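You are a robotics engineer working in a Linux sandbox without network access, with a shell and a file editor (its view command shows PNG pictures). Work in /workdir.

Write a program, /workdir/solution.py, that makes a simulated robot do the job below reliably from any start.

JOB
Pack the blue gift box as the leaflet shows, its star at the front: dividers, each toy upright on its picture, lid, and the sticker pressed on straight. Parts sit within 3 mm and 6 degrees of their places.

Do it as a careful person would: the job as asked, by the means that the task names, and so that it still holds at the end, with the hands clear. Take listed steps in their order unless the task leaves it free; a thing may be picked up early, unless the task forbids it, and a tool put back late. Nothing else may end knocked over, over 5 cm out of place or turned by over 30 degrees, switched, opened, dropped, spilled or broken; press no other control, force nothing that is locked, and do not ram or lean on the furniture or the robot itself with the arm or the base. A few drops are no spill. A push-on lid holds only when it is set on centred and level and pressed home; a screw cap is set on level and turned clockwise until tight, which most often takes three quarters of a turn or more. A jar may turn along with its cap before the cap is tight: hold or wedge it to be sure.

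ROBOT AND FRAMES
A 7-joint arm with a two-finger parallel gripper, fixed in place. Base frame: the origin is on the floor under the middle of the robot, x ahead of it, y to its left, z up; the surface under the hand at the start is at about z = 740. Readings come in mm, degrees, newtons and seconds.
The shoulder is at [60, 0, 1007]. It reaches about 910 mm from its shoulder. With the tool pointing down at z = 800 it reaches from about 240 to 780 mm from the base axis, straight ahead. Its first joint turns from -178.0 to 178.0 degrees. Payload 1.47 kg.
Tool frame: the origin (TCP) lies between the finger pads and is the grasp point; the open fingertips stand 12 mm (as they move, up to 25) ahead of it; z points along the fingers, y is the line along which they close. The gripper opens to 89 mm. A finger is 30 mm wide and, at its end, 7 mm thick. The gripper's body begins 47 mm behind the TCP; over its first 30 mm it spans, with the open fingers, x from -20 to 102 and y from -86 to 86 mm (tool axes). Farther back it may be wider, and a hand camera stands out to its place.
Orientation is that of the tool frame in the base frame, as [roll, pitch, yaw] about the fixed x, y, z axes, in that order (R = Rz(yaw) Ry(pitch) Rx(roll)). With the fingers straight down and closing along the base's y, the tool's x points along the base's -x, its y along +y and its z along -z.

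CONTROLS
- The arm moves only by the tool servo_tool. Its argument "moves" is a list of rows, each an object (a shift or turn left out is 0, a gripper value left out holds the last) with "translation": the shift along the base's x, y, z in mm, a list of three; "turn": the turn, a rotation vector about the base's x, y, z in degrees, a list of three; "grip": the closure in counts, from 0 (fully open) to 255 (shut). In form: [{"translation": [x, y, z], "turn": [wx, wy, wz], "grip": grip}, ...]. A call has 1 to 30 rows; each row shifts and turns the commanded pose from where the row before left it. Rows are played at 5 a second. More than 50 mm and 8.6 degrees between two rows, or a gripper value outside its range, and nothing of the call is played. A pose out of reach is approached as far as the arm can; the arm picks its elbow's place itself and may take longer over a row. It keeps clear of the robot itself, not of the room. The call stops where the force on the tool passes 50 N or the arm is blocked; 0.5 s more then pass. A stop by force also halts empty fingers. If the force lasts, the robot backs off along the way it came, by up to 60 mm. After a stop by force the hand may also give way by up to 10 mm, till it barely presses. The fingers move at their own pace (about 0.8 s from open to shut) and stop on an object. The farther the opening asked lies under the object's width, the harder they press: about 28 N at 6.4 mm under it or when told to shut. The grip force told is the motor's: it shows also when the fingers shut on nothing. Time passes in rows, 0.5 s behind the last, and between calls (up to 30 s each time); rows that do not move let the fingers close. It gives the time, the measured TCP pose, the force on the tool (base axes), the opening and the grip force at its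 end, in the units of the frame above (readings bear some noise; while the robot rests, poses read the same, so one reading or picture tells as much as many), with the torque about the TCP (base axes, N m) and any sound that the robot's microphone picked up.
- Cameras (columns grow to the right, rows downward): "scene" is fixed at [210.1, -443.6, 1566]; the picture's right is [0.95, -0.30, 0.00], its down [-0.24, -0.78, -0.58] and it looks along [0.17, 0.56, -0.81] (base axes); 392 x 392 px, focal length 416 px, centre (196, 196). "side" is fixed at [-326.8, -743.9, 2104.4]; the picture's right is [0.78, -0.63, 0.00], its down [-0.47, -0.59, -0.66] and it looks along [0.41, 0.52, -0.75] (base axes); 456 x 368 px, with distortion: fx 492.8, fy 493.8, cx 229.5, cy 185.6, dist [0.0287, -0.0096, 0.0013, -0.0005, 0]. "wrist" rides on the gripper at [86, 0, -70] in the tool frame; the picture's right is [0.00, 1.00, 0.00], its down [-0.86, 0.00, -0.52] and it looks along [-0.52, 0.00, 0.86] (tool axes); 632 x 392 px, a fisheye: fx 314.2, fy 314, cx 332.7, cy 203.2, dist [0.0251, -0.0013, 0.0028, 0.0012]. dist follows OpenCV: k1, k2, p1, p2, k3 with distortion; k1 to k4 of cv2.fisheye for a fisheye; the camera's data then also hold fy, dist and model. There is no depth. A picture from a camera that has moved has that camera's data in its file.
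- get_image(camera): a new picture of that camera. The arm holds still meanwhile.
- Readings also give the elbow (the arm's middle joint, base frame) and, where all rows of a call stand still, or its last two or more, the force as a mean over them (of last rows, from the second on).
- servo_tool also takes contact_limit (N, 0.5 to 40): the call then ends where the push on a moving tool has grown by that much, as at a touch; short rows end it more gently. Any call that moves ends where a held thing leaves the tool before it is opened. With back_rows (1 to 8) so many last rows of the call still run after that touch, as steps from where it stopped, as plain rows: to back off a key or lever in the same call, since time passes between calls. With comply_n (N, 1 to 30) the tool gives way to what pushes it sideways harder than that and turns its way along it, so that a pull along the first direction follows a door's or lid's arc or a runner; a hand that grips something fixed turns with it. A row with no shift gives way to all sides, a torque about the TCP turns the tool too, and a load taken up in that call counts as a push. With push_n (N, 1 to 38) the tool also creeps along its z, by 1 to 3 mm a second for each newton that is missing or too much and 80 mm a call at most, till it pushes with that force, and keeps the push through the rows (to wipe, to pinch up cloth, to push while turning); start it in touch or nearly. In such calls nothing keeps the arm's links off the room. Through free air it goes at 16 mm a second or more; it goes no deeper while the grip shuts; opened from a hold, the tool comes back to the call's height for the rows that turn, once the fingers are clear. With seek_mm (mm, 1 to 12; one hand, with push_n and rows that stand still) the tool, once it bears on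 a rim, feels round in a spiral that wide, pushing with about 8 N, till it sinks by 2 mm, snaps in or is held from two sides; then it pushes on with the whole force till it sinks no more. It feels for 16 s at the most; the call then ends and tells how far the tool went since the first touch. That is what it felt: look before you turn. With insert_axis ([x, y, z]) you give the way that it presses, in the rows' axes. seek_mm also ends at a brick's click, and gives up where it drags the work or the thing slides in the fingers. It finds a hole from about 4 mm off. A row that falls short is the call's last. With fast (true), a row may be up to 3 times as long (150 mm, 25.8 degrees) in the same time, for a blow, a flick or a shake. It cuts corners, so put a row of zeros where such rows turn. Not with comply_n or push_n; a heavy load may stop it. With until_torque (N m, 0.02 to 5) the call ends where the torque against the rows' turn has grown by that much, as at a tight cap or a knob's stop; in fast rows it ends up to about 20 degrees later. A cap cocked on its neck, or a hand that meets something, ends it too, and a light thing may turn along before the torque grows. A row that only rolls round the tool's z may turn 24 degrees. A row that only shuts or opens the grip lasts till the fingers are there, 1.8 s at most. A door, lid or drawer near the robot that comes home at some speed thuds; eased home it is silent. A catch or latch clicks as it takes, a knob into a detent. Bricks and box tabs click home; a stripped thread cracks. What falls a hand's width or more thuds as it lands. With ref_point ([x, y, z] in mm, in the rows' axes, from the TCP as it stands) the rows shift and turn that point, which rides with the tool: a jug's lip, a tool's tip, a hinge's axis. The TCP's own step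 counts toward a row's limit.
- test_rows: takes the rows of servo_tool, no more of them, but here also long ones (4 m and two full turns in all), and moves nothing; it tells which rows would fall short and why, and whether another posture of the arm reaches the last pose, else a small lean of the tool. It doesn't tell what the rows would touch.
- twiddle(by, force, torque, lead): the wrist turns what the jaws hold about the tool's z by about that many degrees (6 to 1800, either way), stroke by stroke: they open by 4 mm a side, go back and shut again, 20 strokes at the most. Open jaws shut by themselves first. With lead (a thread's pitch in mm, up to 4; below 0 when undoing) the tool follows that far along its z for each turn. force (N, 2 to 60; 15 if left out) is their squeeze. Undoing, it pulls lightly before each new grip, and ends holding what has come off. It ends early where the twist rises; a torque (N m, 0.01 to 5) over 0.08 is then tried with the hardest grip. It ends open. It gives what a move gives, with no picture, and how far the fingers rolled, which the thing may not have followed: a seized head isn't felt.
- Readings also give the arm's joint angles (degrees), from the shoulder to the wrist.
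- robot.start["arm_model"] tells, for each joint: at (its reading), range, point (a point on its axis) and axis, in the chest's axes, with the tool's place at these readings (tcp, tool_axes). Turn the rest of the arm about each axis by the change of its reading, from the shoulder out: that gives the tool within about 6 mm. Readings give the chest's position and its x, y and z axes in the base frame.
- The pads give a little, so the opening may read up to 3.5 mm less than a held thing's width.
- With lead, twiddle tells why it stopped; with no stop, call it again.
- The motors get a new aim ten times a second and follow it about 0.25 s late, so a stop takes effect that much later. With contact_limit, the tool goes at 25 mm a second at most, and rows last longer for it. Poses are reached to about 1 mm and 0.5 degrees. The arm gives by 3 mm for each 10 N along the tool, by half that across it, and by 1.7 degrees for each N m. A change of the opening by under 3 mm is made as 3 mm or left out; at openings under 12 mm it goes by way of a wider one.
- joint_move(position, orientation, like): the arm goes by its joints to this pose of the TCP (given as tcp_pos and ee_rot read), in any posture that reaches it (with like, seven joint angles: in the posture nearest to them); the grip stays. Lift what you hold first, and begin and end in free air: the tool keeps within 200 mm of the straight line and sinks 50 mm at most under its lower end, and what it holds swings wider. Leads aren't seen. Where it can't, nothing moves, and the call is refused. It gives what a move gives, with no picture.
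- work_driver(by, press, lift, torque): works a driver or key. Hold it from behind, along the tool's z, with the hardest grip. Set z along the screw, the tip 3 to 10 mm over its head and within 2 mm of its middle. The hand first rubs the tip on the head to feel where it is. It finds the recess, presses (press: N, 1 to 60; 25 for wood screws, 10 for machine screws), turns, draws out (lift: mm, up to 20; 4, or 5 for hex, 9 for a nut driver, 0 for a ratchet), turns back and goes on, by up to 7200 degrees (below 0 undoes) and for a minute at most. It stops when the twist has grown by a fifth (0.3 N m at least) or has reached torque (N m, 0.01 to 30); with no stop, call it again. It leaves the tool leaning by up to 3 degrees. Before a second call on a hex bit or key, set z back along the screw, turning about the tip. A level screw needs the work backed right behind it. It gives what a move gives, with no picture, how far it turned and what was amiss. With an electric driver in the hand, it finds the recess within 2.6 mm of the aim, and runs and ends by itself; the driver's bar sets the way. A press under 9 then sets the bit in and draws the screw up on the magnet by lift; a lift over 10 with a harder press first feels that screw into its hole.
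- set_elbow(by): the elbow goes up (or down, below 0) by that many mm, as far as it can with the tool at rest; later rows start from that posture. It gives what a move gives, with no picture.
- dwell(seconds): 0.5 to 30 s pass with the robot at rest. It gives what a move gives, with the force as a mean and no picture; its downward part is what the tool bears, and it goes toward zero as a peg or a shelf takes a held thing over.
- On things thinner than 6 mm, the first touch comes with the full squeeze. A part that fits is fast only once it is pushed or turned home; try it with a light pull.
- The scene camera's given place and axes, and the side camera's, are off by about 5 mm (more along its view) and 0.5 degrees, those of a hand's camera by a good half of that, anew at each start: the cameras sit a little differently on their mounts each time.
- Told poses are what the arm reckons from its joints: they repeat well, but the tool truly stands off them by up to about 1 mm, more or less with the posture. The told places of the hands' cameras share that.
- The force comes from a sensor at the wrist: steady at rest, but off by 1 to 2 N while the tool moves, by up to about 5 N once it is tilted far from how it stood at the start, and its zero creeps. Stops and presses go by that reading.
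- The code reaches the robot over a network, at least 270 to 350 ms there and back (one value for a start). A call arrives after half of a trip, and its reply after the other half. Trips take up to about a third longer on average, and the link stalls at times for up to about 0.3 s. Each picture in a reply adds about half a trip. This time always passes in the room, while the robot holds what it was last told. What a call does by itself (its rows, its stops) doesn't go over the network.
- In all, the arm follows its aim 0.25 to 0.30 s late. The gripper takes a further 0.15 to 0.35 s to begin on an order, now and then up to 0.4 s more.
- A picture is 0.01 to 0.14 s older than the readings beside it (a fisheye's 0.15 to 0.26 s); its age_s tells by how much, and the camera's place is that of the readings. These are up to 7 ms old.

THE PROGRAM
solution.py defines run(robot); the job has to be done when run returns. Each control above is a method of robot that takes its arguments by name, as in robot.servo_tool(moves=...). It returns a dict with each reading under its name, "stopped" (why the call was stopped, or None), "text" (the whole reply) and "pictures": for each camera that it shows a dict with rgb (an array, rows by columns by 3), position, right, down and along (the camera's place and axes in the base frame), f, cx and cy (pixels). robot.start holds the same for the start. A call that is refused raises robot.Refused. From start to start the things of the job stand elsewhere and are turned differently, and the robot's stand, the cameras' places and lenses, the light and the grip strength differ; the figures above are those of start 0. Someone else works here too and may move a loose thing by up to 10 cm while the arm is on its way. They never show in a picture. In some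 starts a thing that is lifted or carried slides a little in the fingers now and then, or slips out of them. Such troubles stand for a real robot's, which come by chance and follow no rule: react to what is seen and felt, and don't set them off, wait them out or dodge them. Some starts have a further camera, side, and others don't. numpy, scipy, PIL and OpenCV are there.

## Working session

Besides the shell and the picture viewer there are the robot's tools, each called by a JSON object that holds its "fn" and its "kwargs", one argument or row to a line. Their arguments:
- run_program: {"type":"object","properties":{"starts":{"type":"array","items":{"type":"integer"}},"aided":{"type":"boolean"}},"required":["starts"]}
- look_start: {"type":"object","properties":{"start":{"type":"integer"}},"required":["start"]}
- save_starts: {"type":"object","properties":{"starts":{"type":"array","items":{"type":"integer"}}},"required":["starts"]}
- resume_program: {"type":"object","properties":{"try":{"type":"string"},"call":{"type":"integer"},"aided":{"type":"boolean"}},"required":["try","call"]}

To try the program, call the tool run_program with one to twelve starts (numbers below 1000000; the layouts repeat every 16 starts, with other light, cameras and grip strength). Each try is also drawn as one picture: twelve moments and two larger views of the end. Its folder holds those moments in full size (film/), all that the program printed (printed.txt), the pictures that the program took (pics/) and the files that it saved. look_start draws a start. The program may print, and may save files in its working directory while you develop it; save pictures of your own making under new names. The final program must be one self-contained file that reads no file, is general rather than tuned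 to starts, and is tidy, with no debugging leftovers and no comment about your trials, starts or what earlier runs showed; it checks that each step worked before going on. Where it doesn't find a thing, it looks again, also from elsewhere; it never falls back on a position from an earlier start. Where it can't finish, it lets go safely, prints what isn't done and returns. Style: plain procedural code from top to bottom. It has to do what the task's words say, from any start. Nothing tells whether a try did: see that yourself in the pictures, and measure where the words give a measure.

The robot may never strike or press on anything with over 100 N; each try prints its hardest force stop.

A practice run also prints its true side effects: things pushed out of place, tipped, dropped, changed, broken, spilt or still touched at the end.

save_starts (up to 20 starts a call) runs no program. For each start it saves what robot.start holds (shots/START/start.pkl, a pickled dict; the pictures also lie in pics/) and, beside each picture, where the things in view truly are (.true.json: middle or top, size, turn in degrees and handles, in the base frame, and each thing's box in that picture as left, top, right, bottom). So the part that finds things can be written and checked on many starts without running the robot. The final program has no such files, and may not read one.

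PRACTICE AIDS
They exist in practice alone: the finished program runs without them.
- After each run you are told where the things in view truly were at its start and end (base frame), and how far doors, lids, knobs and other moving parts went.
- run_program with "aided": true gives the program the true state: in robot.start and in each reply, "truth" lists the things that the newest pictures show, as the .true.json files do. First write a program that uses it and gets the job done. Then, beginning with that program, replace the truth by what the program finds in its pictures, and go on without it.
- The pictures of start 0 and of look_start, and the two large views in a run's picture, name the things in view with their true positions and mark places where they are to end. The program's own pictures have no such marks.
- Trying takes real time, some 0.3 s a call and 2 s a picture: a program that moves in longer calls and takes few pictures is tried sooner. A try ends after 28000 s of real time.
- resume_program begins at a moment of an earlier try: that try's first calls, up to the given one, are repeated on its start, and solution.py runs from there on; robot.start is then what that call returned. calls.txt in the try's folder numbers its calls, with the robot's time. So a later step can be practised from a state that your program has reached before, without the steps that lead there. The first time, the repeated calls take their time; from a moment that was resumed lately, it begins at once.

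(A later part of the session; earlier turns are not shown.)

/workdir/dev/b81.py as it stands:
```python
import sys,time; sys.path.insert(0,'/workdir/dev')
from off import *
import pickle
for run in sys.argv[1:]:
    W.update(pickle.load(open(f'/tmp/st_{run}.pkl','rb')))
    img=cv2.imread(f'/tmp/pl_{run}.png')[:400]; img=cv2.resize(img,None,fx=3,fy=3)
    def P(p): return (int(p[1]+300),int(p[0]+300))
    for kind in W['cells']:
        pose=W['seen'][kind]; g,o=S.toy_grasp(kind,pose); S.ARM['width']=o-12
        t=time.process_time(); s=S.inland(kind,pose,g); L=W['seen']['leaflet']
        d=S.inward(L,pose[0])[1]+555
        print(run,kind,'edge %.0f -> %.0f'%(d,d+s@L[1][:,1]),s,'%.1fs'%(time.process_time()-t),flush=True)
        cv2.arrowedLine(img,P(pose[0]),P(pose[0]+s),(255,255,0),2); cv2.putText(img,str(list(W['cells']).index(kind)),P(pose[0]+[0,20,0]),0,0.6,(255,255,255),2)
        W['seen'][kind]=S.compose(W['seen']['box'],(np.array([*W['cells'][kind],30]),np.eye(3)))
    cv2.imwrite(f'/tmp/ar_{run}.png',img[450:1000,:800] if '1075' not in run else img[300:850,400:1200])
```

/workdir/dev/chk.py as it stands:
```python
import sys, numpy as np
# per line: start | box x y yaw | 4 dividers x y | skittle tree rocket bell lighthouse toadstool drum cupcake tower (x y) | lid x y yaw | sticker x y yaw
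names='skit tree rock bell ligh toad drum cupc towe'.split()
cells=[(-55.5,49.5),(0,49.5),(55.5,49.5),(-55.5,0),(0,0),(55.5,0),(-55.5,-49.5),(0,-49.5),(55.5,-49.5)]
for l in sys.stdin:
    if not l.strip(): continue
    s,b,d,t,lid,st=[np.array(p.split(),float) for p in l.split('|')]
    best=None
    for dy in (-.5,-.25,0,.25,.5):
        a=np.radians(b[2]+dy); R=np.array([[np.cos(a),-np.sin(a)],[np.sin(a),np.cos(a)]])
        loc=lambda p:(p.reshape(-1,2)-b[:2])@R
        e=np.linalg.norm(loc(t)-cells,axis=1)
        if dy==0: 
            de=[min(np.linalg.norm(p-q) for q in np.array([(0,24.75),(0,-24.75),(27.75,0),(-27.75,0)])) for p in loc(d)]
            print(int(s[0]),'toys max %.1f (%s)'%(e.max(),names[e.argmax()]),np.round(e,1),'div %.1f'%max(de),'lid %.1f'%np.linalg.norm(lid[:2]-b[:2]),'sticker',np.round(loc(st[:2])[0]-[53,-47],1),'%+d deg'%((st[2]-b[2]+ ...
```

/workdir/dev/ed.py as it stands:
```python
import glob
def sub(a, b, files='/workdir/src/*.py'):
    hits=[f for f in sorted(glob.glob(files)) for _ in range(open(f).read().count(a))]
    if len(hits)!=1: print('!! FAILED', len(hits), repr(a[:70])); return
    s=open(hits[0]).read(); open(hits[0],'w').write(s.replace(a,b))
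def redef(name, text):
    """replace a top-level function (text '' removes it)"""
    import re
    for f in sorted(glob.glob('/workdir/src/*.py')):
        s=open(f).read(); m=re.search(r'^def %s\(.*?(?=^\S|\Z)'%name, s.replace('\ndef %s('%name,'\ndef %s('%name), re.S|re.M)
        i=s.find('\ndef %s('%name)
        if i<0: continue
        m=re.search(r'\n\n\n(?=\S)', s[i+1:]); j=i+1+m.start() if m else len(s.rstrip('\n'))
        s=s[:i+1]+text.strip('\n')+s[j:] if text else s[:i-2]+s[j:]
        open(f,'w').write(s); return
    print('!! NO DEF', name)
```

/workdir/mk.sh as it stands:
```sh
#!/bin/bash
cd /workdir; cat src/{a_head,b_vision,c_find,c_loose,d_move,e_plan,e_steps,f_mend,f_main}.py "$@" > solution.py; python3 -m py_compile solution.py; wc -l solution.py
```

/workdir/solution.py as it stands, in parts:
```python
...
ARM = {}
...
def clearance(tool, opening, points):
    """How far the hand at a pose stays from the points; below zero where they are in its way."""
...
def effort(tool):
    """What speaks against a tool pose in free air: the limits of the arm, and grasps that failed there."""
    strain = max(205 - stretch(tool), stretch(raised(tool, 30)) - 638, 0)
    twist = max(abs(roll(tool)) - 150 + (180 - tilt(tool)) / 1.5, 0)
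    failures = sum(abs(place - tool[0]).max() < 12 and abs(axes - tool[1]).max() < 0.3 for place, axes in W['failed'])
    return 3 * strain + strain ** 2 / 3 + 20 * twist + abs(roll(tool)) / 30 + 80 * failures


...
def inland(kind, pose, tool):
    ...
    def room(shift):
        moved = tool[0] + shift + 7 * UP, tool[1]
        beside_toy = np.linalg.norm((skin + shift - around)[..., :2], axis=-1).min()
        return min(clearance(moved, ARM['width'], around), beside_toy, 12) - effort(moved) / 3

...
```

```bash
cd /workdir/dev && python3 - <<'E'
from ed import *
sub("return min(clearance(moved, ARM['width'], around), beside_toy, 12) - effort(moved) / 3",
    "return min(clearance(moved, ARM['width'], around), beside_toy - 8, 12) - effort(moved) / 3")
E
cd .. && ./mk.sh && python3 dev/unused.py; awk 'length>120' solution.py; python3 dev/b81.py 117_start1072 115_start1068 | grep -v "0. 0. 0."; cp solution.py final_v9.py
```

```text
2029 solution.py
unused ['run']
dups []
sticker_edges {'_camera'}
undefined []
117_start1072 skittle edge 83 -> 143 [ 60.6 -35.    0. ] 0.2s
117_start1072 toadstool edge 27 -> 143 [115.9 -31.1   0. ] 0.4s
117_start1072 lighthouse edge 106 -> 114 [ 8.7 -5.   0. ] 0.2s
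117_start1072 cupcake edge 100 -> 139 [38.6 10.4  0. ] 0.6s
117_start1072 drum edge 38 -> 142 [103.9  60.    0. ] 0.6s
115_start1068 skittle edge 34 -> 51 [ 17.3 -10.    0. ] 0.4s
115_start1068 bell edge 63 -> 140 [77.3 20.7  0. ] 0.3s
115_start1068 cupcake edge 42 -> 92 [ 50.  -86.6   0. ] 0.3s
115_start1068 drum edge 129 -> 139 [10. -0.  0.] 0.1s
```

{"fn": "run_program", "kwargs": {
  "starts": [1078,1079,1080,1081]
}}

```text
start 1078: the program ran to its end; ended at 950 s after 513 calls; force stops 0; side effects: none; picture: runs/118_start1078/film.png
truly, at the start (base frame, mm): toy gift box middle [519.0, 231.0, 771.0], turned 179.0 degrees; long divider middle [394.0, 547.0, 763.0], turned -96.0 degrees; short divider middle [360.0, 551.0, 763.0], turned -96.0 degrees; long divider middle [461.0, 540.0, 763.0], turned -96.0 degrees; short divider middle [428.0, 543.0, 763.0], turned -96.0 degrees; wooden skittle middle [498.0, 93.0, 766.0], turned 59.0 degrees; wooden tree middle [448.0, -113.0, 766.0], turned 117.0 degrees; wooden rocket middle [654.0, 242.0, 766.0], turned -61.0 degrees; wooden bell middle [365.0, 170.0, 766.0], turned -152.0 degrees; wooden lighthouse middle [625.0, -72.0, 766.0], turned -131.0 degrees; wooden toadstool middle [387.0, 339.0, 766.0], turned 131.0 degrees; wooden drum middle [418.0, 33.0, 763.0], turned 119.0 degrees; wooden cupcake middle [529.0, 372.0, 766.0], turned 85.0 degrees; wooden tower middle [355.0, 37.0, 766.0], turned 40.0 degrees; ribboned lid middle [592.0, 531.0, 762.0], turned -87.0 degrees; gift sticker middle [621.0, 28.0, 816.0], turned -88.0 degrees
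truly, at the end (base frame, mm): toy gift box middle [528.0, 237.0, 771.0], turned 178.0 degrees; long divider middle [527.0, 212.0, 762.0], turned 178.0 degrees; short divider middle [501.0, 237.0, 762.0], turned -92.0 degrees; long divider middle [529.0, 261.0, 762.0], turned 178.0 degrees; short divider middle [555.0, 235.0, 762.0], turned -92.0 degrees; wooden skittle middle [582.0, 185.0, 770.0], turned 133.0 degrees; wooden tree middle [527.0, 186.0, 770.0], turned -139.0 degrees; wooden rocket middle [471.0, 189.0, 770.0], turned -123.0 degrees; wooden bell middle [584.0, 234.0, 770.0], turned 177.0 degrees; wooden lighthouse middle [528.0, 236.0, 770.0], turned 18.0 degrees; wooden toadstool middle [473.0, 238.0, 770.0], turned 85.0 degrees; wooden drum middle [584.0, 285.0, 767.0], turned -153.0 degrees; wooden cupcake middle [530.0, 285.0, 770.0], turned 129.0 degrees; wooden tower middle [475.0, 288.0, 770.0], turned 115.0 degrees; ribboned lid middle [528.0, 237.0, 806.0], turned 178.0 degrees; gift sticker middle [477.0, 285.0, 805.0], turned 178.0 degrees
The gift box is packed.

start 1079: the program ran to its end; ended at 1027 s after 569 calls; force stops 0; side effects: none; picture: runs/118_start1079/film.png
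truly, at the start (base frame, mm): toy gift box middle [441.0, 265.0, 771.0], turned -88.0 degrees; long divider middle [349.0, 466.0, 763.0], turned -86.0 degrees; short divider middle [315.0, 463.0, 763.0], turned -86.0 degrees; long divider middle [417.0, 471.0, 763.0], turned -86.0 degrees; short divider middle [383.0, 469.0, 763.0], turned -86.0 degrees; wooden skittle middle [601.0, 231.0, 766.0], turned 126.0 degrees; wooden tree middle [465.0, -116.0, 766.0], turned -129.0 degrees; wooden rocket middle [516.0, 64.0, 766.0], turned 150.0 degrees; wooden bell middle [306.0, 191.0, 766.0], turned -13.0 degrees; wooden lighthouse middle [372.0, 31.0, 766.0], turned 98.0 degrees; wooden toadstool middle [366.0, 131.0, 766.0], turned -144.0 degrees; wooden drum middle [436.0, 102.0, 763.0], turned -82.0 degrees; wooden cupcake middle [376.0, -34.0, 766.0], turned 170.0 degrees; wooden tower middle [512.0, -15.0, 766.0], turned -24.0 degrees; ribboned lid middle [545.0, 536.0, 762.0], turned -97.0 degrees; gift sticker middle [565.0, -20.0, 816.0], turned -85.0 degrees
truly, at the end (base frame, mm): toy gift box middle [450.0, 271.0, 771.0], turned -88.0 degrees; long divider middle [475.0, 271.0, 762.0], turned -88.0 degrees; short divider middle [451.0, 243.0, 762.0], turned -178.0 degrees; long divider middle [426.0, 270.0, 762.0], turned -88.0 degrees; short divider middle [450.0, 298.0, 762.0], turned -178.0 degrees; wooden skittle middle [498.0, 327.0, 770.0], turned 36.0 degrees; wooden tree middle [499.0, 272.0, 770.0], turned -114.0 degrees; wooden rocket middle [501.0, 218.0, 770.0], turned 151.0 degrees; wooden bell middle [449.0, 326.0, 770.0], turned 31.0 degrees; wooden lighthouse middle [450.0, 271.0, 770.0], turned 98.0 degrees; wooden toadstool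 middle [453.0, 214.0, 770.0], turned -84.0 degrees; wooden drum middle [399.0, 325.0, 767.0], turned -97.0 degrees; wooden cupcake middle [400.0, 269.0, 770.0], turned -175.0 degrees; wooden tower middle [402.0, 215.0, 770.0], turned -25.0 degrees; ribboned lid middle [450.0, 271.0, 806.0], turned -88.0 degrees; gift sticker middle [405.0, 216.0, 805.0], turned -88.0 degrees
The gift box is packed.

start 1080: the program ran to its end; ended at 1037 s after 568 calls; force stops 0; side effects: none; picture: runs/118_start1080/film.png
truly, at the start (base frame, mm): toy gift box middle [502.0, 278.0, 771.0], turned -96.0 degrees; long divider middle [330.0, 536.0, 763.0], turned -82.0 degrees; short divider middle [296.0, 531.0, 763.0], turned -82.0 degrees; long divider middle [397.0, 546.0, 763.0], turned -82.0 degrees; short divider middle [363.0, 541.0, 763.0], turned -82.0 degrees; wooden skittle middle [600.0, 86.0, 766.0], turned -174.0 degrees; wooden tree middle [313.0, 152.0, 766.0], turned 140.0 degrees; wooden rocket middle [316.0, 354.0, 766.0], turned -98.0 degrees; wooden bell middle [395.0, 46.0, 766.0], turned 126.0 degrees; wooden lighthouse middle [490.0, -126.0, 766.0], turned 26.0 degrees; wooden toadstool middle [308.0, 216.0, 766.0], turned -3.0 degrees; wooden drum middle [351.0, -74.0, 763.0], turned 168.0 degrees; wooden cupcake middle [348.0, -203.0, 766.0], turned -98.0 degrees; wooden tower middle [506.0, 94.0, 766.0], turned 84.0 degrees; ribboned lid middle [530.0, 542.0, 762.0], turned -92.0 degrees; gift sticker middle [593.0, -28.0, 816.0], turned -97.0 degrees
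truly, at the end (base frame, mm): toy gift box middle [510.0, 285.0, 771.0], turned -95.0 degrees; long divider middle [534.0, 283.0, 762.0], turned -95.0 degrees; short divider middle [512.0, 313.0, 762.0], turned 175.0 degrees; long divider middle [485.0, 287.0, 762.0], turned -95.0 degrees; short divider middle [507.0, 257.0, 762.0], turned 175.0 degrees; wooden skittle middle [563.0, 336.0, 770.0], turned 95.0 degrees; wooden tree middle [560.0, 281.0, 770.0], turned 111.0 degrees; wooden rocket middle [553.0, 226.0, 770.0], turned -158.0 degrees; wooden bell middle [514.0, 340.0, 770.0], turned -159.0 degrees; wooden lighthouse middle [510.0, 286.0, 770.0], turned 41.0 degrees; wooden toadstool middle [506.0, 231.0, 770.0], turned 42.0 degrees; wooden drum middle [465.0, 344.0, 767.0], turned -177.0 degrees; wooden cupcake middle [460.0, 289.0, 770.0], turned -68.0 degrees; wooden tower middle [456.0, 234.0, 770.0], turned 69.0 degrees; ribboned lid middle [510.0, 285.0, 806.0], turned -95.0 degrees; gift sticker middle [458.0, 236.0, 805.0], turned -94.0 degrees
The gift box is packed.

start 1081: the program ran to its end; ended at 1023 s after 541 calls; force stops 0; side effects: none; picture: runs/118_start1081/film.png
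truly, at the start (base frame, mm): toy gift box middle [493.0, 156.0, 771.0], turned -84.0 degrees; long divider middle [333.0, 382.0, 763.0], turned -91.0 degrees; short divider middle [299.0, 382.0, 763.0], turned -91.0 degrees; long divider middle [401.0, 380.0, 763.0], turned -91.0 degrees; short divider middle [367.0, 381.0, 763.0], turned -91.0 degrees; wooden skittle middle [318.0, -296.0, 766.0], turned 100.0 degrees; wooden tree middle [405.0, -73.0, 766.0], turned -84.0 degrees; wooden rocket middle [362.0, 242.0, 766.0], turned 109.0 degrees; wooden bell middle [313.0, 169.0, 766.0], turned 150.0 degrees; wooden lighthouse middle [592.0, 294.0, 766.0], turned 68.0 degrees; wooden toadstool middle [491.0, -67.0, 766.0], turned 15.0 degrees; wooden drum middle [585.0, -16.0, 763.0], turned 92.0 degrees; wooden cupcake middle [356.0, 13.0, 766.0], turned 94.0 degrees; wooden tower middle [296.0, -158.0, 766.0], turned -62.0 degrees; ribboned lid middle [520.0, 432.0, 762.0], turned 92.0 degrees; gift sticker middle [538.0, -145.0, 816.0], turned -82.0 degrees
truly, at the end (base frame, mm): toy gift box middle [499.0, 159.0, 771.0], turned -85.0 degrees; long divider middle [524.0, 161.0, 762.0], turned -85.0 degrees; short divider middle [497.0, 186.0, 762.0], turned -175.0 degrees; long divider middle [475.0, 157.0, 762.0], turned -85.0 degrees; short divider middle [502.0, 132.0, 762.0], turned -175.0 degrees; wooden skittle middle [542.0, 217.0, 770.0], turned 160.0 degrees; wooden tree middle [550.0, 162.0, 770.0], turned -70.0 degrees; wooden rocket middle [554.0, 107.0, 770.0], turned 80.0 degrees; wooden bell middle [496.0, 213.0, 770.0], turned -150.0 degrees; wooden lighthouse middle [501.0, 158.0, 770.0], turned -7.0 degrees; wooden toadstool middle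 [503.0, 104.0, 770.0], turned 136.0 degrees; wooden drum middle [445.0, 209.0, 767.0], turned 92.0 degrees; wooden cupcake middle [451.0, 156.0, 770.0], turned 94.0 degrees; wooden tower middle [453.0, 99.0, 770.0], turned -17.0 degrees; ribboned lid middle [500.0, 159.0, 806.0], turned 95.0 degrees; gift sticker middle [458.0, 101.0, 805.0], turned -85.0 degrees
The gift box is packed.
```

```bash
cd /workdir && python3 dev/chk.py <<'E'
1078|528 237 178|527 212 501 237 529 261 555 235|582 185 527 186 471 189 584 234 528 236 473 238 584 285 530 285 475 288|528 237 178|477 285 178
1079|450 271 -88|475 271 451 243 426 270 450 298|498 327 499 272 501 218 449 326 450 271 453 214 399 325 400 269 402 215|450 271 -88|405 216 -88
1080|510 285 -95|534 283 512 313 485 287 507 257|563 336 560 281 553 226 514 340 510 286 506 231 465 344 460 289 456 234|510 285 -95|458 236 -94
1081|499 159 -85|524 161 497 186 475 157 502 132|542 217 550 162 554 107 496 213 501 158 503 104 445 209 451 156 453 99|500 159 95|458 101 -85
E
grep -il "left the tool\|thud" runs/118_*/calls.txt; head -3 runs/118_start1079/calls.txt; ls runs/118_start1079
```

```text
1078 toys max 1.7 (tree) [0.6 1.7 0.5 1.2 1.  1.  1.3 1.5 0.8] div 1.3 lid 0.0 sticker [-0.4  0.8] +0 deg
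1079 toys max 1.9 (toad) [1.3 0.9 0.8 1.  0.  1.9 0.5 0.6 1.3] div 1.2 lid 0.0 sticker [0.4 0.1] +0 deg
1080 toys max 1.6 (rock) [1.1 0.8 1.6 0.9 1.  1.5 0.8 0.8 0.2] div 0.7 lid 0.0 sticker [ 0.3 -0.5] +1 deg
1081 toys max 2.2 (bell) [2.2 2.1 1.3 2.2 2.2 0.9 1.  1.9 1.6] div 0.9 lid 1.0 sticker [1.2 1.1] +0 deg
1 2.0 s joint_move
2 3.1 s servo_tool
3 3.4 s get_image
calls.txt
film
film.png
pics
printed.txt
solution.py
```

{"fn": "run_program", "kwargs": {
  "starts": [1082,1083,1084,1085,1086,1087,1088,1089]
}}

```text
start 1082: the program ran to its end; ended at 1285 s after 676 calls; force stops 0; side effects: none; picture: runs/119_start1082/film.png
truly, at the start (base frame, mm): toy gift box middle [327.0, 506.0, 771.0], turned 53.0 degrees; long divider middle [2.0, 618.0, 763.0], turned -55.0 degrees; short divider middle [-25.0, 598.0, 763.0], turned -55.0 degrees; long divider middle [58.0, 657.0, 763.0], turned -55.0 degrees; short divider middle [30.0, 637.0, 763.0], turned -55.0 degrees; wooden skittle middle [455.0, 76.0, 766.0], turned 45.0 degrees; wooden tree middle [571.0, 207.0, 766.0], turned -154.0 degrees; wooden rocket middle [460.0, 415.0, 766.0], turned -117.0 degrees; wooden bell middle [403.0, 314.0, 766.0], turned -69.0 degrees; wooden lighthouse middle [483.0, 352.0, 766.0], turned 127.0 degrees; wooden toadstool middle [274.0, 340.0, 766.0], turned -173.0 degrees; wooden drum middle [108.0, 407.0, 763.0], turned -103.0 degrees; wooden cupcake middle [330.0, 266.0, 766.0], turned -22.0 degrees; wooden tower middle [436.0, 247.0, 766.0], turned -173.0 degrees; ribboned lid middle [150.0, 739.0, 762.0], turned -45.0 degrees; gift sticker middle [596.0, 446.0, 816.0], turned -66.0 degrees
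truly, at the end (base frame, mm): toy gift box middle [341.0, 524.0, 771.0], turned 56.0 degrees; long divider middle [321.0, 537.0, 762.0], turned -124.0 degrees; short divider middle [325.0, 501.0, 762.0], turned -34.0 degrees; long divider middle [361.0, 510.0, 762.0], turned -124.0 degrees; short divider middle [356.0, 546.0, 762.0], turned -34.0 degrees; wooden skittle middle [270.0, 505.0, 770.0], turned -180.0 degrees; wooden tree middle [300.0, 551.0, 770.0], turned -33.0 degrees; wooden rocket middle [331.0, 596.0, 770.0], turned -11.0 degrees; wooden bell middle [310.0, 479.0, 770.0], turned -143.0 degrees; wooden lighthouse middle [341.0, 524.0, 770.0], turned -126.0 degrees; wooden toadstool middle [372.0, 570.0, 770.0], turned -173.0 degrees; wooden drum middle [352.0, 449.0, 767.0], turned -42.0 degrees; wooden cupcake middle [383.0, 496.0, 770.0], turned 179.0 degrees; wooden tower middle [414.0, 542.0, 770.0], turned -53.0 degrees; ribboned lid middle [341.0, 524.0, 806.0], turned -124.0 degrees; gift sticker middle [410.0, 542.0, 805.0], turned 57.0 degrees
The gift box is packed.

start 1083: the program ran to its end; ended at 1093 s after 574 calls; force stops 0; side effects: none; picture: runs/119_start1083/film.png
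truly, at the start (base frame, mm): toy gift box middle [270.0, 491.0, 771.0], turned 59.0 degrees; long divider middle [-12.0, 574.0, 763.0], turned -46.0 degrees; short divider middle [-37.0, 550.0, 763.0], turned -46.0 degrees; long divider middle [37.0, 620.0, 763.0], turned -46.0 degrees; short divider middle [12.0, 597.0, 763.0], turned -46.0 degrees; wooden skittle middle [142.0, 405.0, 766.0], turned 48.0 degrees; wooden tree middle [449.0, 295.0, 766.0], turned -93.0 degrees; wooden rocket middle [366.0, 199.0, 766.0], turned -135.0 degrees; wooden bell middle [446.0, 49.0, 766.0], turned 159.0 degrees; wooden lighthouse middle [453.0, 396.0, 766.0], turned 23.0 degrees; wooden toadstool middle [191.0, 339.0, 766.0], turned 101.0 degrees; wooden drum middle [350.0, 315.0, 763.0], turned -21.0 degrees; wooden cupcake middle [69.0, 471.0, 766.0], turned 167.0 degrees; wooden tower middle [540.0, 253.0, 766.0], turned -28.0 degrees; ribboned lid middle [155.0, 671.0, 762.0], turned -45.0 degrees; gift sticker middle [536.0, 325.0, 816.0], turned -50.0 degrees
truly, at the end (base frame, mm): toy gift box middle [281.0, 506.0, 771.0], turned 59.0 degrees; long divider middle [302.0, 494.0, 762.0], turned -120.0 degrees; short divider middle [295.0, 530.0, 762.0], turned -31.0 degrees; long divider middle [259.0, 519.0, 762.0], turned -120.0 degrees; short divider middle [267.0, 483.0, 762.0], turned -31.0 degrees; wooden skittle middle [210.0, 483.0, 770.0], turned 123.0 degrees; wooden tree middle [238.0, 531.0, 770.0], turned 11.0 degrees; wooden rocket middle [267.0, 579.0, 770.0], turned -15.0 degrees; wooden bell middle [253.0, 459.0, 770.0], turned -156.0 degrees; wooden lighthouse middle [280.0, 505.0, 770.0], turned 128.0 degrees; wooden toadstool middle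 [310.0, 554.0, 770.0], turned 87.0 degrees; wooden drum middle [295.0, 432.0, 767.0], turned 84.0 degrees; wooden cupcake middle [323.0, 482.0, 770.0], turned -117.0 degrees; wooden tower middle [352.0, 529.0, 770.0], turned 47.0 degrees; ribboned lid middle [281.0, 507.0, 806.0], turned -120.0 degrees; gift sticker middle [348.0, 530.0, 805.0], turned 60.0 degrees
The gift box is packed.

start 1084: the program ran to its end; ended at 1066 s after 570 calls; force stops 0; side effects: none; picture: runs/119_start1084/film.png
truly, at the start (base frame, mm): toy gift box middle [455.0, 254.0, 771.0], turned -87.0 degrees; long divider middle [330.0, 476.0, 763.0], turned -95.0 degrees; short divider middle [296.0, 479.0, 763.0], turned -95.0 degrees; long divider middle [398.0, 471.0, 763.0], turned -95.0 degrees; short divider middle [364.0, 474.0, 763.0], turned -95.0 degrees; wooden skittle middle [296.0, 222.0, 766.0], turned -65.0 degrees; wooden tree middle [527.0, 67.0, 766.0], turned -86.0 degrees; wooden rocket middle [475.0, -137.0, 766.0], turned -123.0 degrees; wooden bell middle [322.0, 75.0, 766.0], turned 166.0 degrees; wooden lighthouse middle [589.0, 155.0, 766.0], turned 119.0 degrees; wooden toadstool middle [411.0, -205.0, 766.0], turned -98.0 degrees; wooden drum middle [389.0, 31.0, 763.0], turned 142.0 degrees; wooden cupcake middle [302.0, 163.0, 766.0], turned -158.0 degrees; wooden tower middle [447.0, -56.0, 766.0], turned 99.0 degrees; ribboned lid middle [535.0, 493.0, 762.0], turned 99.0 degrees; gift sticker middle [582.0, -81.0, 816.0], turned -122.0 degrees
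truly, at the end (base frame, mm): toy gift box middle [455.0, 262.0, 771.0], turned -87.0 degrees; long divider middle [479.0, 263.0, 762.0], turned -87.0 degrees; short divider middle [453.0, 289.0, 762.0], turned -177.0 degrees; long divider middle [430.0, 260.0, 762.0], turned -87.0 degrees; short divider middle [456.0, 234.0, 762.0], turned -177.0 degrees; wooden skittle middle [502.0, 320.0, 770.0], turned -110.0 degrees; wooden tree middle [503.0, 264.0, 770.0], turned -86.0 degrees; wooden rocket middle [507.0, 208.0, 770.0], turned -108.0 degrees; wooden bell middle [450.0, 317.0, 770.0], turned -119.0 degrees; wooden lighthouse middle [455.0, 261.0, 770.0], turned 106.0 degrees; wooden toadstool middle [456.0, 205.0, 770.0], turned 22.0 degrees; wooden drum middle [402.0, 315.0, 767.0], turned 141.0 degrees; wooden cupcake middle [405.0, 256.0, 770.0], turned 172.0 degrees; wooden tower middle [408.0, 203.0, 770.0], turned 114.0 degrees; ribboned lid middle [455.0, 262.0, 806.0], turned 93.0 degrees; gift sticker middle [411.0, 207.0, 805.0], turned -86.0 degrees
The gift box is packed.

start 1085: the program ran to its end; ended at 1092 s after 562 calls; force stops 0; side effects: none; picture: runs/119_start1085/film.png
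truly, at the start (base frame, mm): toy gift box middle [286.0, 537.0, 771.0], turned 44.0 degrees; long divider middle [33.0, 543.0, 763.0], turned -43.0 degrees; short divider middle [10.0, 518.0, 763.0], turned -43.0 degrees; long divider middle [79.0, 593.0, 763.0], turned -43.0 degrees; short divider middle [56.0, 568.0, 763.0], turned -43.0 degrees; wooden skittle middle [358.0, 306.0, 766.0], turned -52.0 degrees; wooden tree middle [538.0, 307.0, 766.0], turned -19.0 degrees; wooden rocket middle [269.0, 336.0, 766.0], turned -1.0 degrees; wooden bell middle [470.0, 278.0, 766.0], turned -95.0 degrees; wooden lighthouse middle [222.0, 635.0, 766.0], turned 43.0 degrees; wooden toadstool middle [299.0, 216.0, 766.0], turned -40.0 degrees; wooden drum middle [95.0, 436.0, 763.0], turned -35.0 degrees; wooden cupcake middle [473.0, 182.0, 766.0], turned 99.0 degrees; wooden tower middle [383.0, 450.0, 766.0], turned -86.0 degrees; ribboned lid middle [112.0, 735.0, 762.0], turned -43.0 degrees; gift sticker middle [540.0, 411.0, 816.0], turned -30.0 degrees
truly, at the end (base frame, mm): toy gift box middle [289.0, 547.0, 771.0], turned 45.0 degrees; long divider middle [272.0, 565.0, 762.0], turned -135.0 degrees; short divider middle [270.0, 528.0, 762.0], turned -45.0 degrees; long divider middle [307.0, 530.0, 762.0], turned -135.0 degrees; short divider middle [309.0, 567.0, 762.0], turned -45.0 degrees; wooden skittle middle [216.0, 543.0, 770.0], turned 38.0 degrees; wooden tree middle [254.0, 583.0, 770.0], turned 68.0 degrees; wooden rocket middle [292.0, 623.0, 770.0], turned 74.0 degrees; wooden bell middle [250.0, 509.0, 770.0], turned -80.0 degrees; wooden lighthouse middle [290.0, 548.0, 770.0], turned 43.0 degrees; wooden toadstool middle [327.0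, 587.0, 770.0], turned -40.0 degrees; wooden drum middle [287.0, 473.0, 767.0], turned 11.0 degrees; wooden cupcake middle [325.0, 512.0, 770.0], turned -156.0 degrees; wooden tower middle [365.0, 553.0, 770.0], turned -11.0 degrees; ribboned lid middle [289.0, 548.0, 806.0], turned -135.0 degrees; gift sticker middle [361.0, 553.0, 805.0], turned 46.0 degrees
The gift box is packed.

start 1086: the program ran to its end; ended at 975 s after 560 calls; force stops 0; side effects: none; picture: runs/119_start1086/film.png
truly, at the start (base frame, mm): toy gift box middle [298.0, 489.0, 771.0], turned -41.0 degrees; long divider middle [55.0, 587.0, 763.0], turned -32.0 degrees; short divider middle [37.0, 558.0, 763.0], turned -32.0 degrees; long divider middle [92.0, 645.0, 763.0], turned -32.0 degrees; short divider middle [74.0, 616.0, 763.0], turned -32.0 degrees; wooden skittle middle [422.0, 397.0, 766.0], turned -39.0 degrees; wooden tree middle [459.0, 341.0, 766.0], turned 148.0 degrees; wooden rocket middle [509.0, 492.0, 766.0], turned 171.0 degrees; wooden bell middle [391.0, 183.0, 766.0], turned -98.0 degrees; wooden lighthouse middle [237.0, 621.0, 766.0], turned 168.0 degrees; wooden toadstool middle [351.0, 327.0, 766.0], turned 36.0 degrees; wooden drum middle [561.0, 178.0, 763.0], turned -159.0 degrees; wooden cupcake middle [440.0, 547.0, 766.0], turned 68.0 degrees; wooden tower middle [201.0, 388.0, 766.0], turned 18.0 degrees; ribboned lid middle [171.0, 744.0, 762.0], turned -45.0 degrees; gift sticker middle [567.0, 399.0, 816.0], turned -68.0 degrees
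truly, at the end (base frame, mm): toy gift box middle [302.0, 499.0, 771.0], turned -41.0 degrees; long divider middle [318.0, 517.0, 762.0], turned -41.0 degrees; short divider middle [323.0, 480.0, 762.0], turned -131.0 degrees; long divider middle [286.0, 480.0, 762.0], turned -41.0 degrees; short divider middle [282.0, 517.0, 762.0], turned -131.0 degrees; wooden skittle middle [293.0, 573.0, 770.0], turned -39.0 degrees; wooden tree middle [335.0, 535.0, 770.0], turned 163.0 degrees; wooden rocket middle [377.0, 501.0, 770.0], turned 51.0 degrees; wooden bell middle [262.0, 535.0, 770.0], turned 7.0 degrees; wooden lighthouse middle [303.0, 500.0, 770.0], turned 153.0 degrees; wooden toadstool middle [344.0, 462.0, 770.0], turned 126.0 degrees; wooden drum middle [228.0, 498.0, 767.0], turned -130.0 degrees; wooden cupcake middle [270.0, 462.0, 770.0], turned -7.0 degrees; wooden tower middle [312.0, 425.0, 770.0], turned 4.0 degrees; ribboned lid middle [302.0, 499.0, 806.0], turned -41.0 degrees; gift sticker middle [310.0, 429.0, 805.0], turned -41.0 degrees
The gift box is packed.

start 1087: the program ran to its end; ended at 970 s after 520 calls; force stops 0; side effects: none; picture: runs/119_start1087/film.png
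truly, at the start (base frame, mm): toy gift box middle [470.0, 237.0, 771.0], turned -91.0 degrees; long divider middle [286.0, 392.0, 763.0], turned -93.0 degrees; short divider middle [252.0, 394.0, 763.0], turned -93.0 degrees; long divider middle [353.0, 389.0, 763.0], turned -93.0 degrees; short divider middle [320.0, 391.0, 763.0], turned -93.0 degrees; wooden skittle middle [451.0, -122.0, 766.0], turned 89.0 degrees; wooden tree middle [355.0, 30.0, 766.0], turned 177.0 degrees; wooden rocket middle [334.0, 213.0, 766.0], turned 86.0 degrees; wooden bell middle [263.0, -64.0, 766.0], turned -13.0 degrees; wooden lighthouse middle [449.0, 76.0, 766.0], turned -87.0 degrees; wooden toadstool middle [376.0, -33.0, 766.0], turned -22.0 degrees; wooden drum middle [245.0, 182.0, 763.0], turned 122.0 degrees; wooden cupcake middle [361.0, -96.0, 766.0], turned -162.0 degrees; wooden tower middle [306.0, -147.0, 766.0], turned -11.0 degrees; ribboned lid middle [496.0, 473.0, 762.0], turned -99.0 degrees; gift sticker middle [537.0, -58.0, 816.0], turned -126.0 degrees
truly, at the end (base frame, mm): toy gift box middle [474.0, 248.0, 771.0], turned -93.0 degrees; long divider middle [498.0, 246.0, 762.0], turned -93.0 degrees; short divider middle [473.0, 221.0, 762.0], turned 177.0 degrees; long divider middle [450.0, 249.0, 762.0], turned -93.0 degrees; short divider middle [476.0, 275.0, 762.0], turned 177.0 degrees; wooden tree middle [524.0, 246.0, 770.0], turned 162.0 degrees; wooden rocket middle [521.0, 190.0, 770.0], turned 41.0 degrees; wooden bell middle [477.0, 303.0, 770.0], turned 92.0 degrees; wooden toadstool middle [473.0, 191.0, 770.0], turned 68.0 degrees; wooden drum middle [427.0, 306.0, 767.0], turned 78.0 degrees; wooden cupcake middle [425.0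, 249.0, 770.0], turned -147.0 degrees; wooden tower middle [422.0, 195.0, 770.0], turned 19.0 degrees; ribboned lid middle [474.0, 248.0, 806.0], turned -93.0 degrees; gift sticker middle [426.0, 198.0, 805.0], turned -93.0 degrees; card block middle [302.0, 392.0, 747.0], turned -3.0 degrees; leaflet middle [708.0, 247.0, 873.0], turned -89.0 degrees
The gift box is packed.

start 1088: the program ran to its end; ended at 1021 s after 546 calls; force stops 0; side effects: none; picture: runs/119_start1088/film.png
truly, at the start (base frame, mm): toy gift box middle [479.0, 163.0, 771.0], turned -89.0 degrees; long divider middle [356.0, 451.0, 763.0], turned -77.0 degrees; short divider middle [323.0, 444.0, 763.0], turned -77.0 degrees; long divider middle [423.0, 466.0, 763.0], turned -77.0 degrees; short divider middle [390.0, 459.0, 763.0], turned -77.0 degrees; wooden skittle middle [333.0, -241.0, 766.0], turned -172.0 degrees; wooden tree middle [415.0, -26.0, 766.0], turned -120.0 degrees; wooden rocket middle [562.0, -111.0, 766.0], turned -168.0 degrees; wooden bell middle [590.0, 23.0, 766.0], turned 13.0 degrees; wooden lighthouse middle [356.0, 197.0, 766.0], turned 69.0 degrees; wooden toadstool middle [279.0, 25.0, 766.0], turned -101.0 degrees; wooden drum middle [290.0, 252.0, 763.0], turned -27.0 degrees; wooden cupcake middle [349.0, 280.0, 766.0], turned -160.0 degrees; wooden tower middle [391.0, -210.0, 766.0], turned -69.0 degrees; ribboned lid middle [547.0, 405.0, 762.0], turned -90.0 degrees; gift sticker middle [610.0, -116.0, 816.0], turned -96.0 degrees
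truly, at the end (base frame, mm): toy gift box middle [490.0, 168.0, 771.0], turned -89.0 degrees; long divider middle [514.0, 168.0, 762.0], turned -89.0 degrees; short divider middle [490.0, 140.0, 762.0], turned -179.0 degrees; long divider middle [465.0, 168.0, 762.0], turned -89.0 degrees; short divider middle [489.0, 195.0, 762.0], turned -179.0 degrees; wooden skittle middle [539.0, 225.0, 770.0], turned -127.0 degrees; wooden tree middle [538.0, 168.0, 770.0], turned -120.0 degrees; wooden rocket middle [540.0, 112.0, 770.0], turned -152.0 degrees; wooden bell middle [490.0, 224.0, 770.0], turned 11.0 degrees; wooden lighthouse middle [491.0, 168.0, 770.0], turned 39.0 degrees; wooden toadstool middle [490.0, 112.0, 770.0], turned 5.0 degrees; wooden drum middle [440.0, 222.0, 767.0], turned -76.0 degrees; wooden cupcake middle [439.0, 167.0, 770.0], turned 154.0 degrees; wooden tower middle [442.0, 112.0, 770.0], turned -38.0 degrees; ribboned lid middle [490.0, 168.0, 806.0], turned -90.0 degrees; gift sticker middle [444.0, 113.0, 805.0], turned -89.0 degrees
The gift box is packed.

start 1089: the program ran to its end; ended at 942 s after 524 calls; force stops 0; side effects: none; picture: runs/119_start1089/film.png
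truly, at the start (base frame, mm): toy gift box middle [442.0, 187.0, 771.0], turned -75.0 degrees; long divider middle [303.0, 417.0, 763.0], turned -95.0 degrees; short divider middle [269.0, 420.0, 763.0], turned -95.0 degrees; long divider middle [370.0, 411.0, 763.0], turned -95.0 degrees; short divider middle [337.0, 414.0, 763.0], turned -95.0 degrees; wooden skittle middle [379.0, -6.0, 766.0], turned 26.0 degrees; wooden tree middle [453.0, -229.0, 766.0], turned 25.0 degrees; wooden rocket middle [211.0, 285.0, 766.0], turned -143.0 degrees; wooden bell middle [296.0, 58.0, 766.0], turned -89.0 degrees; wooden lighthouse middle [284.0, 258.0, 766.0], turned 53.0 degrees; wooden toadstool middle [248.0, 174.0, 766.0], turned 85.0 degrees; wooden drum middle [302.0, -101.0, 763.0], turned -166.0 degrees; wooden cupcake middle [375.0, -146.0, 766.0], turned 30.0 degrees; wooden tower middle [519.0, 23.0, 766.0], turned -21.0 degrees; ribboned lid middle [496.0, 420.0, 762.0], turned -89.0 degrees; gift sticker middle [478.0, -115.0, 816.0], turned -75.0 degrees
truly, at the end (base frame, mm): toy gift box middle [441.0, 195.0, 771.0], turned -76.0 degrees; long divider middle [465.0, 201.0, 762.0], turned -76.0 degrees; short divider middle [434.0, 222.0, 762.0], turned -166.0 degrees; long divider middle [417.0, 189.0, 762.0], turned -75.0 degrees; short divider middle [448.0, 168.0, 762.0], turned -166.0 degrees; wooden skittle middle [476.0, 262.0, 770.0], turned 41.0 degrees; wooden tree middle [490.0, 208.0, 770.0], turned 70.0 degrees; wooden rocket middle [501.0, 155.0, 770.0], turned 172.0 degrees; wooden bell middle [427.0, 249.0, 770.0], turned 1.0 degrees; wooden lighthouse middle [441.0, 195.0, 770.0], turned 22.0 degrees; wooden toadstool middle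 [455.0, 142.0, 770.0], turned 145.0 degrees; wooden drum middle [378.0, 236.0, 767.0], turned -121.0 degrees; wooden cupcake middle [393.0, 184.0, 770.0], turned 75.0 degrees; wooden tower middle [406.0, 129.0, 770.0], turned -6.0 degrees; ribboned lid middle [441.0, 195.0, 806.0], turned -76.0 degrees; gift sticker middle [409.0, 130.0, 805.0], turned -76.0 degrees
The gift box is packed.
```

```bash
cd /workdir && cmp solution.py final_v9.py && cmp solution.py runs/119_start1089/solution.py && cat dev/chk.py && python3 dev/chk.py <<'E'
1082|341 524 56|321 537 325 501 361 510 356 546|270 505 300 551 331 596 310 479 341 524 372 570 352 449 383 496 414 542|341 524 -124|410 542 57
1083|281 506 59|302 494 295 530 259 519 267 483|210 483 238 531 267 579 253 459 280 505 310 554 295 432 323 482 352 529|281 507 -120|348 530 60
1084|455 262 -87|479 263 453 289 430 260 456 234|502 320 503 264 507 208 450 317 455 261 456 205 402 315 405 256 408 203|455 262 93|411 207 -86
1085|289 547 45|272 565 270 528 307 530 309 567|216 543 254 583 292 623 250 509 290 548 327 587 287 473 325 512 365 553|289 548 -135|361 553 46
1086|302 499 -41|318 517 323 480 286 480 282 517|293 573 335 535 377 501 262 535 303 500 344 462 228 498 270 462 312 425|302 499 -41|310 429 -41
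1087|474 248 -93|498 246 473 221 450 249 476 275|nan nan 524 246 521 190 477 303 nan nan 473 191 427 306 425 249 422 195|474 248 -93|426 198 -93
1088|490 168 -89|514 168 490 140 465 168 489 195|539 225 538 168 540 112 490 224 491 168 490 112 440 222 439 167 442 112|490 168 -90|444 113 -89
1089|441 195 -76|465 201 434 222 417 189 448 168|476 262 490 208 501 155 427 249 441 195 455 142 378 236 393 184 406 129|441 195 -76|409 130 -76
E
for r in runs/118_* runs/119_*; do echo $r calls $(wc -l < $r/calls.txt) pics $(ls $r/pics/*_wrist.png | wc -l) kinds: $(cut -d' ' -f4- $r/calls.txt | sort | uniq -c | tr -s ' \n' ' '); done; ls runs/119_start1087/film runs/119_start1087/pics | tail -40
```

```text
import sys, numpy as np
# per line: start | box x y yaw | 4 dividers x y | skittle tree rocket bell lighthouse toadstool drum cupcake tower (x y) | lid x y yaw | sticker x y yaw
names='skit tree rock bell ligh toad drum cupc towe'.split()
cells=[(-55.5,49.5),(0,49.5),(55.5,49.5),(-55.5,0),(0,0),(55.5,0),(-55.5,-49.5),(0,-49.5),(55.5,-49.5)]
for l in sys.stdin:
    if not l.strip(): continue
    s,b,d,t,lid,st=[np.array(p.split(),float) for p in l.split('|')]
    best=None
    for dy in (-.5,-.25,0,.25,.5):
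        a=np.radians(b[2]+dy); R=np.array([[np.cos(a),-np.sin(a)],[np.sin(a),np.cos(a)]])
        loc=lambda p:(p.reshape(-1,2)-b[:2])@R
        e=np.linalg.norm(loc(t)-cells,axis=1)
        if dy==0: 
            de=[min(np.linalg.norm(p-q) for q in np.array([(0,24.75),(0,-24.75),(27.75,0),(-27.75,0)])) for p in loc(d)]
            print(int(s[0]),'toys max %.1f (%s)'%(e.max(),names[e.argmax()]),np.round(e,1),'div %.1f'%max(de),'lid %.1f'%np.linalg.norm(lid[:2]-b[:2]),'sticker',np.round(loc(st[:2])[0]-[53,-47],1),'%+d deg'%((st[2]-b[2]+180)%360-180))
1082 toys max 1.7 (rock) [1.3 0.7 1.7 1.  0.  0.  1.6 1.  1. ] div 1.1 lid 0.0 sticker [ 0.5 -0.1] +1 deg
1083 toys max 1.6 (cupc) [0.9 0.8 0.2 0.8 1.4 0.6 0.9 1.6 0.9] div 0.8 lid 1.0 sticker [2.1 1.9] +1 deg
1084 toys max 3.5 (cupc) [0.5 1.5 1.2 2.1 1.  2.5 0.7 3.5 1.1] div 0.9 lid 0.0 sticker [-0.4  0.2] +1 deg
1085 toys max 2.5 (towe) [1.3 1.  2.1 1.3 1.4 1.5 2.3 1.  2.5] div 0.9 lid 1.0 sticker [2.2 0.3] +1 deg
1086 toys max 1.9 (bell) [0.5 1.5 1.2 1.9 1.4 0.6 0.4 0.6 0.6] div 1.0 lid 0.0 sticker [-1.  -0.6] +0 deg
1087 toys max nan (skit) [nan 0.8 0.5 0.4 nan 2.5 0.5 1.6 0.4] div 1.0 lid 0.0 sticker [-0.6  1.7] +0 deg
1088 toys max 1.7 (tree) [0.8 1.7 1.4 1.1 1.  1.1 0.8 1.5 0.6] div 0.9 lid 0.0 sticker [1.2 0. ] +0 deg
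1089 toys max 2.4 (rock) [1.2 1.4 2.4 0.6 0.  1.  1.8 1.  0.4] div 0.3 lid 0.0 sticker [2.3 0.2] +0 deg
runs/118_start1078 calls 513 pics 74 kinds: 73 get_image 37 joint_move 403 servo_tool
runs/118_start1079 calls 569 pics 85 kinds: 84 get_image 50 joint_move 435 servo_tool
runs/118_start1080 calls 567 pics 84 kinds: 83 get_image 50 joint_move 434 servo_tool
runs/118_start1081 calls 540 pics 77 kinds: 76 get_image 38 joint_move 426 servo_tool
runs/119_start1082 calls 676 pics 105 kinds: 104 get_image 58 joint_move 514 servo_tool
runs/119_start1083 calls 574 pics 88 kinds: 87 get_image 46 joint_move 441 servo_tool
runs/119_start1084 calls 570 pics 85 kinds: 84 get_image 49 joint_move 437 servo_tool
runs/119_start1085 calls 562 pics 85 kinds: 84 get_image 46 joint_move 432 servo_tool
runs/119_start1086 calls 560 pics 79 kinds: 78 get_image 42 joint_move 440 servo_tool
runs/119_start1087 calls 518 pics 73 kinds: 72 get_image 39 joint_move 407 servo_tool
runs/119_start1088 calls 545 pics 77 kinds: 76 get_image 40 joint_move 429 servo_tool
runs/119_start1089 calls 523 pics 76 kinds: 75 get_image 39 joint_move 409 servo_tool
435_wrist.json
435_wrist.png
437_wrist.json
437_wrist.png
439_wrist.json
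439_wrist.png
444_wrist.json
444_wrist.png
448_wrist.json
448_wrist.png
450_wrist.json
450_wrist.png
454_wrist.json
454_wrist.png
456_wrist.json
456_wrist.png
458_wrist.json
458_wrist.png
463_wrist.json
463_wrist.png
468_wrist.json
468_wrist.png
477_wrist.json
477_wrist.png
492_wrist.json
492_wrist.png
506_wrist.json
506_wrist.png
509_wrist.json
509_wrist.png
512_wrist.json
512_wrist.png
514_wrist.json
514_wrist.png
516_wrist.json
516_wrist.png
527_wrist.json
527_wrist.png
572_wrist.json
572_wrist.png
```

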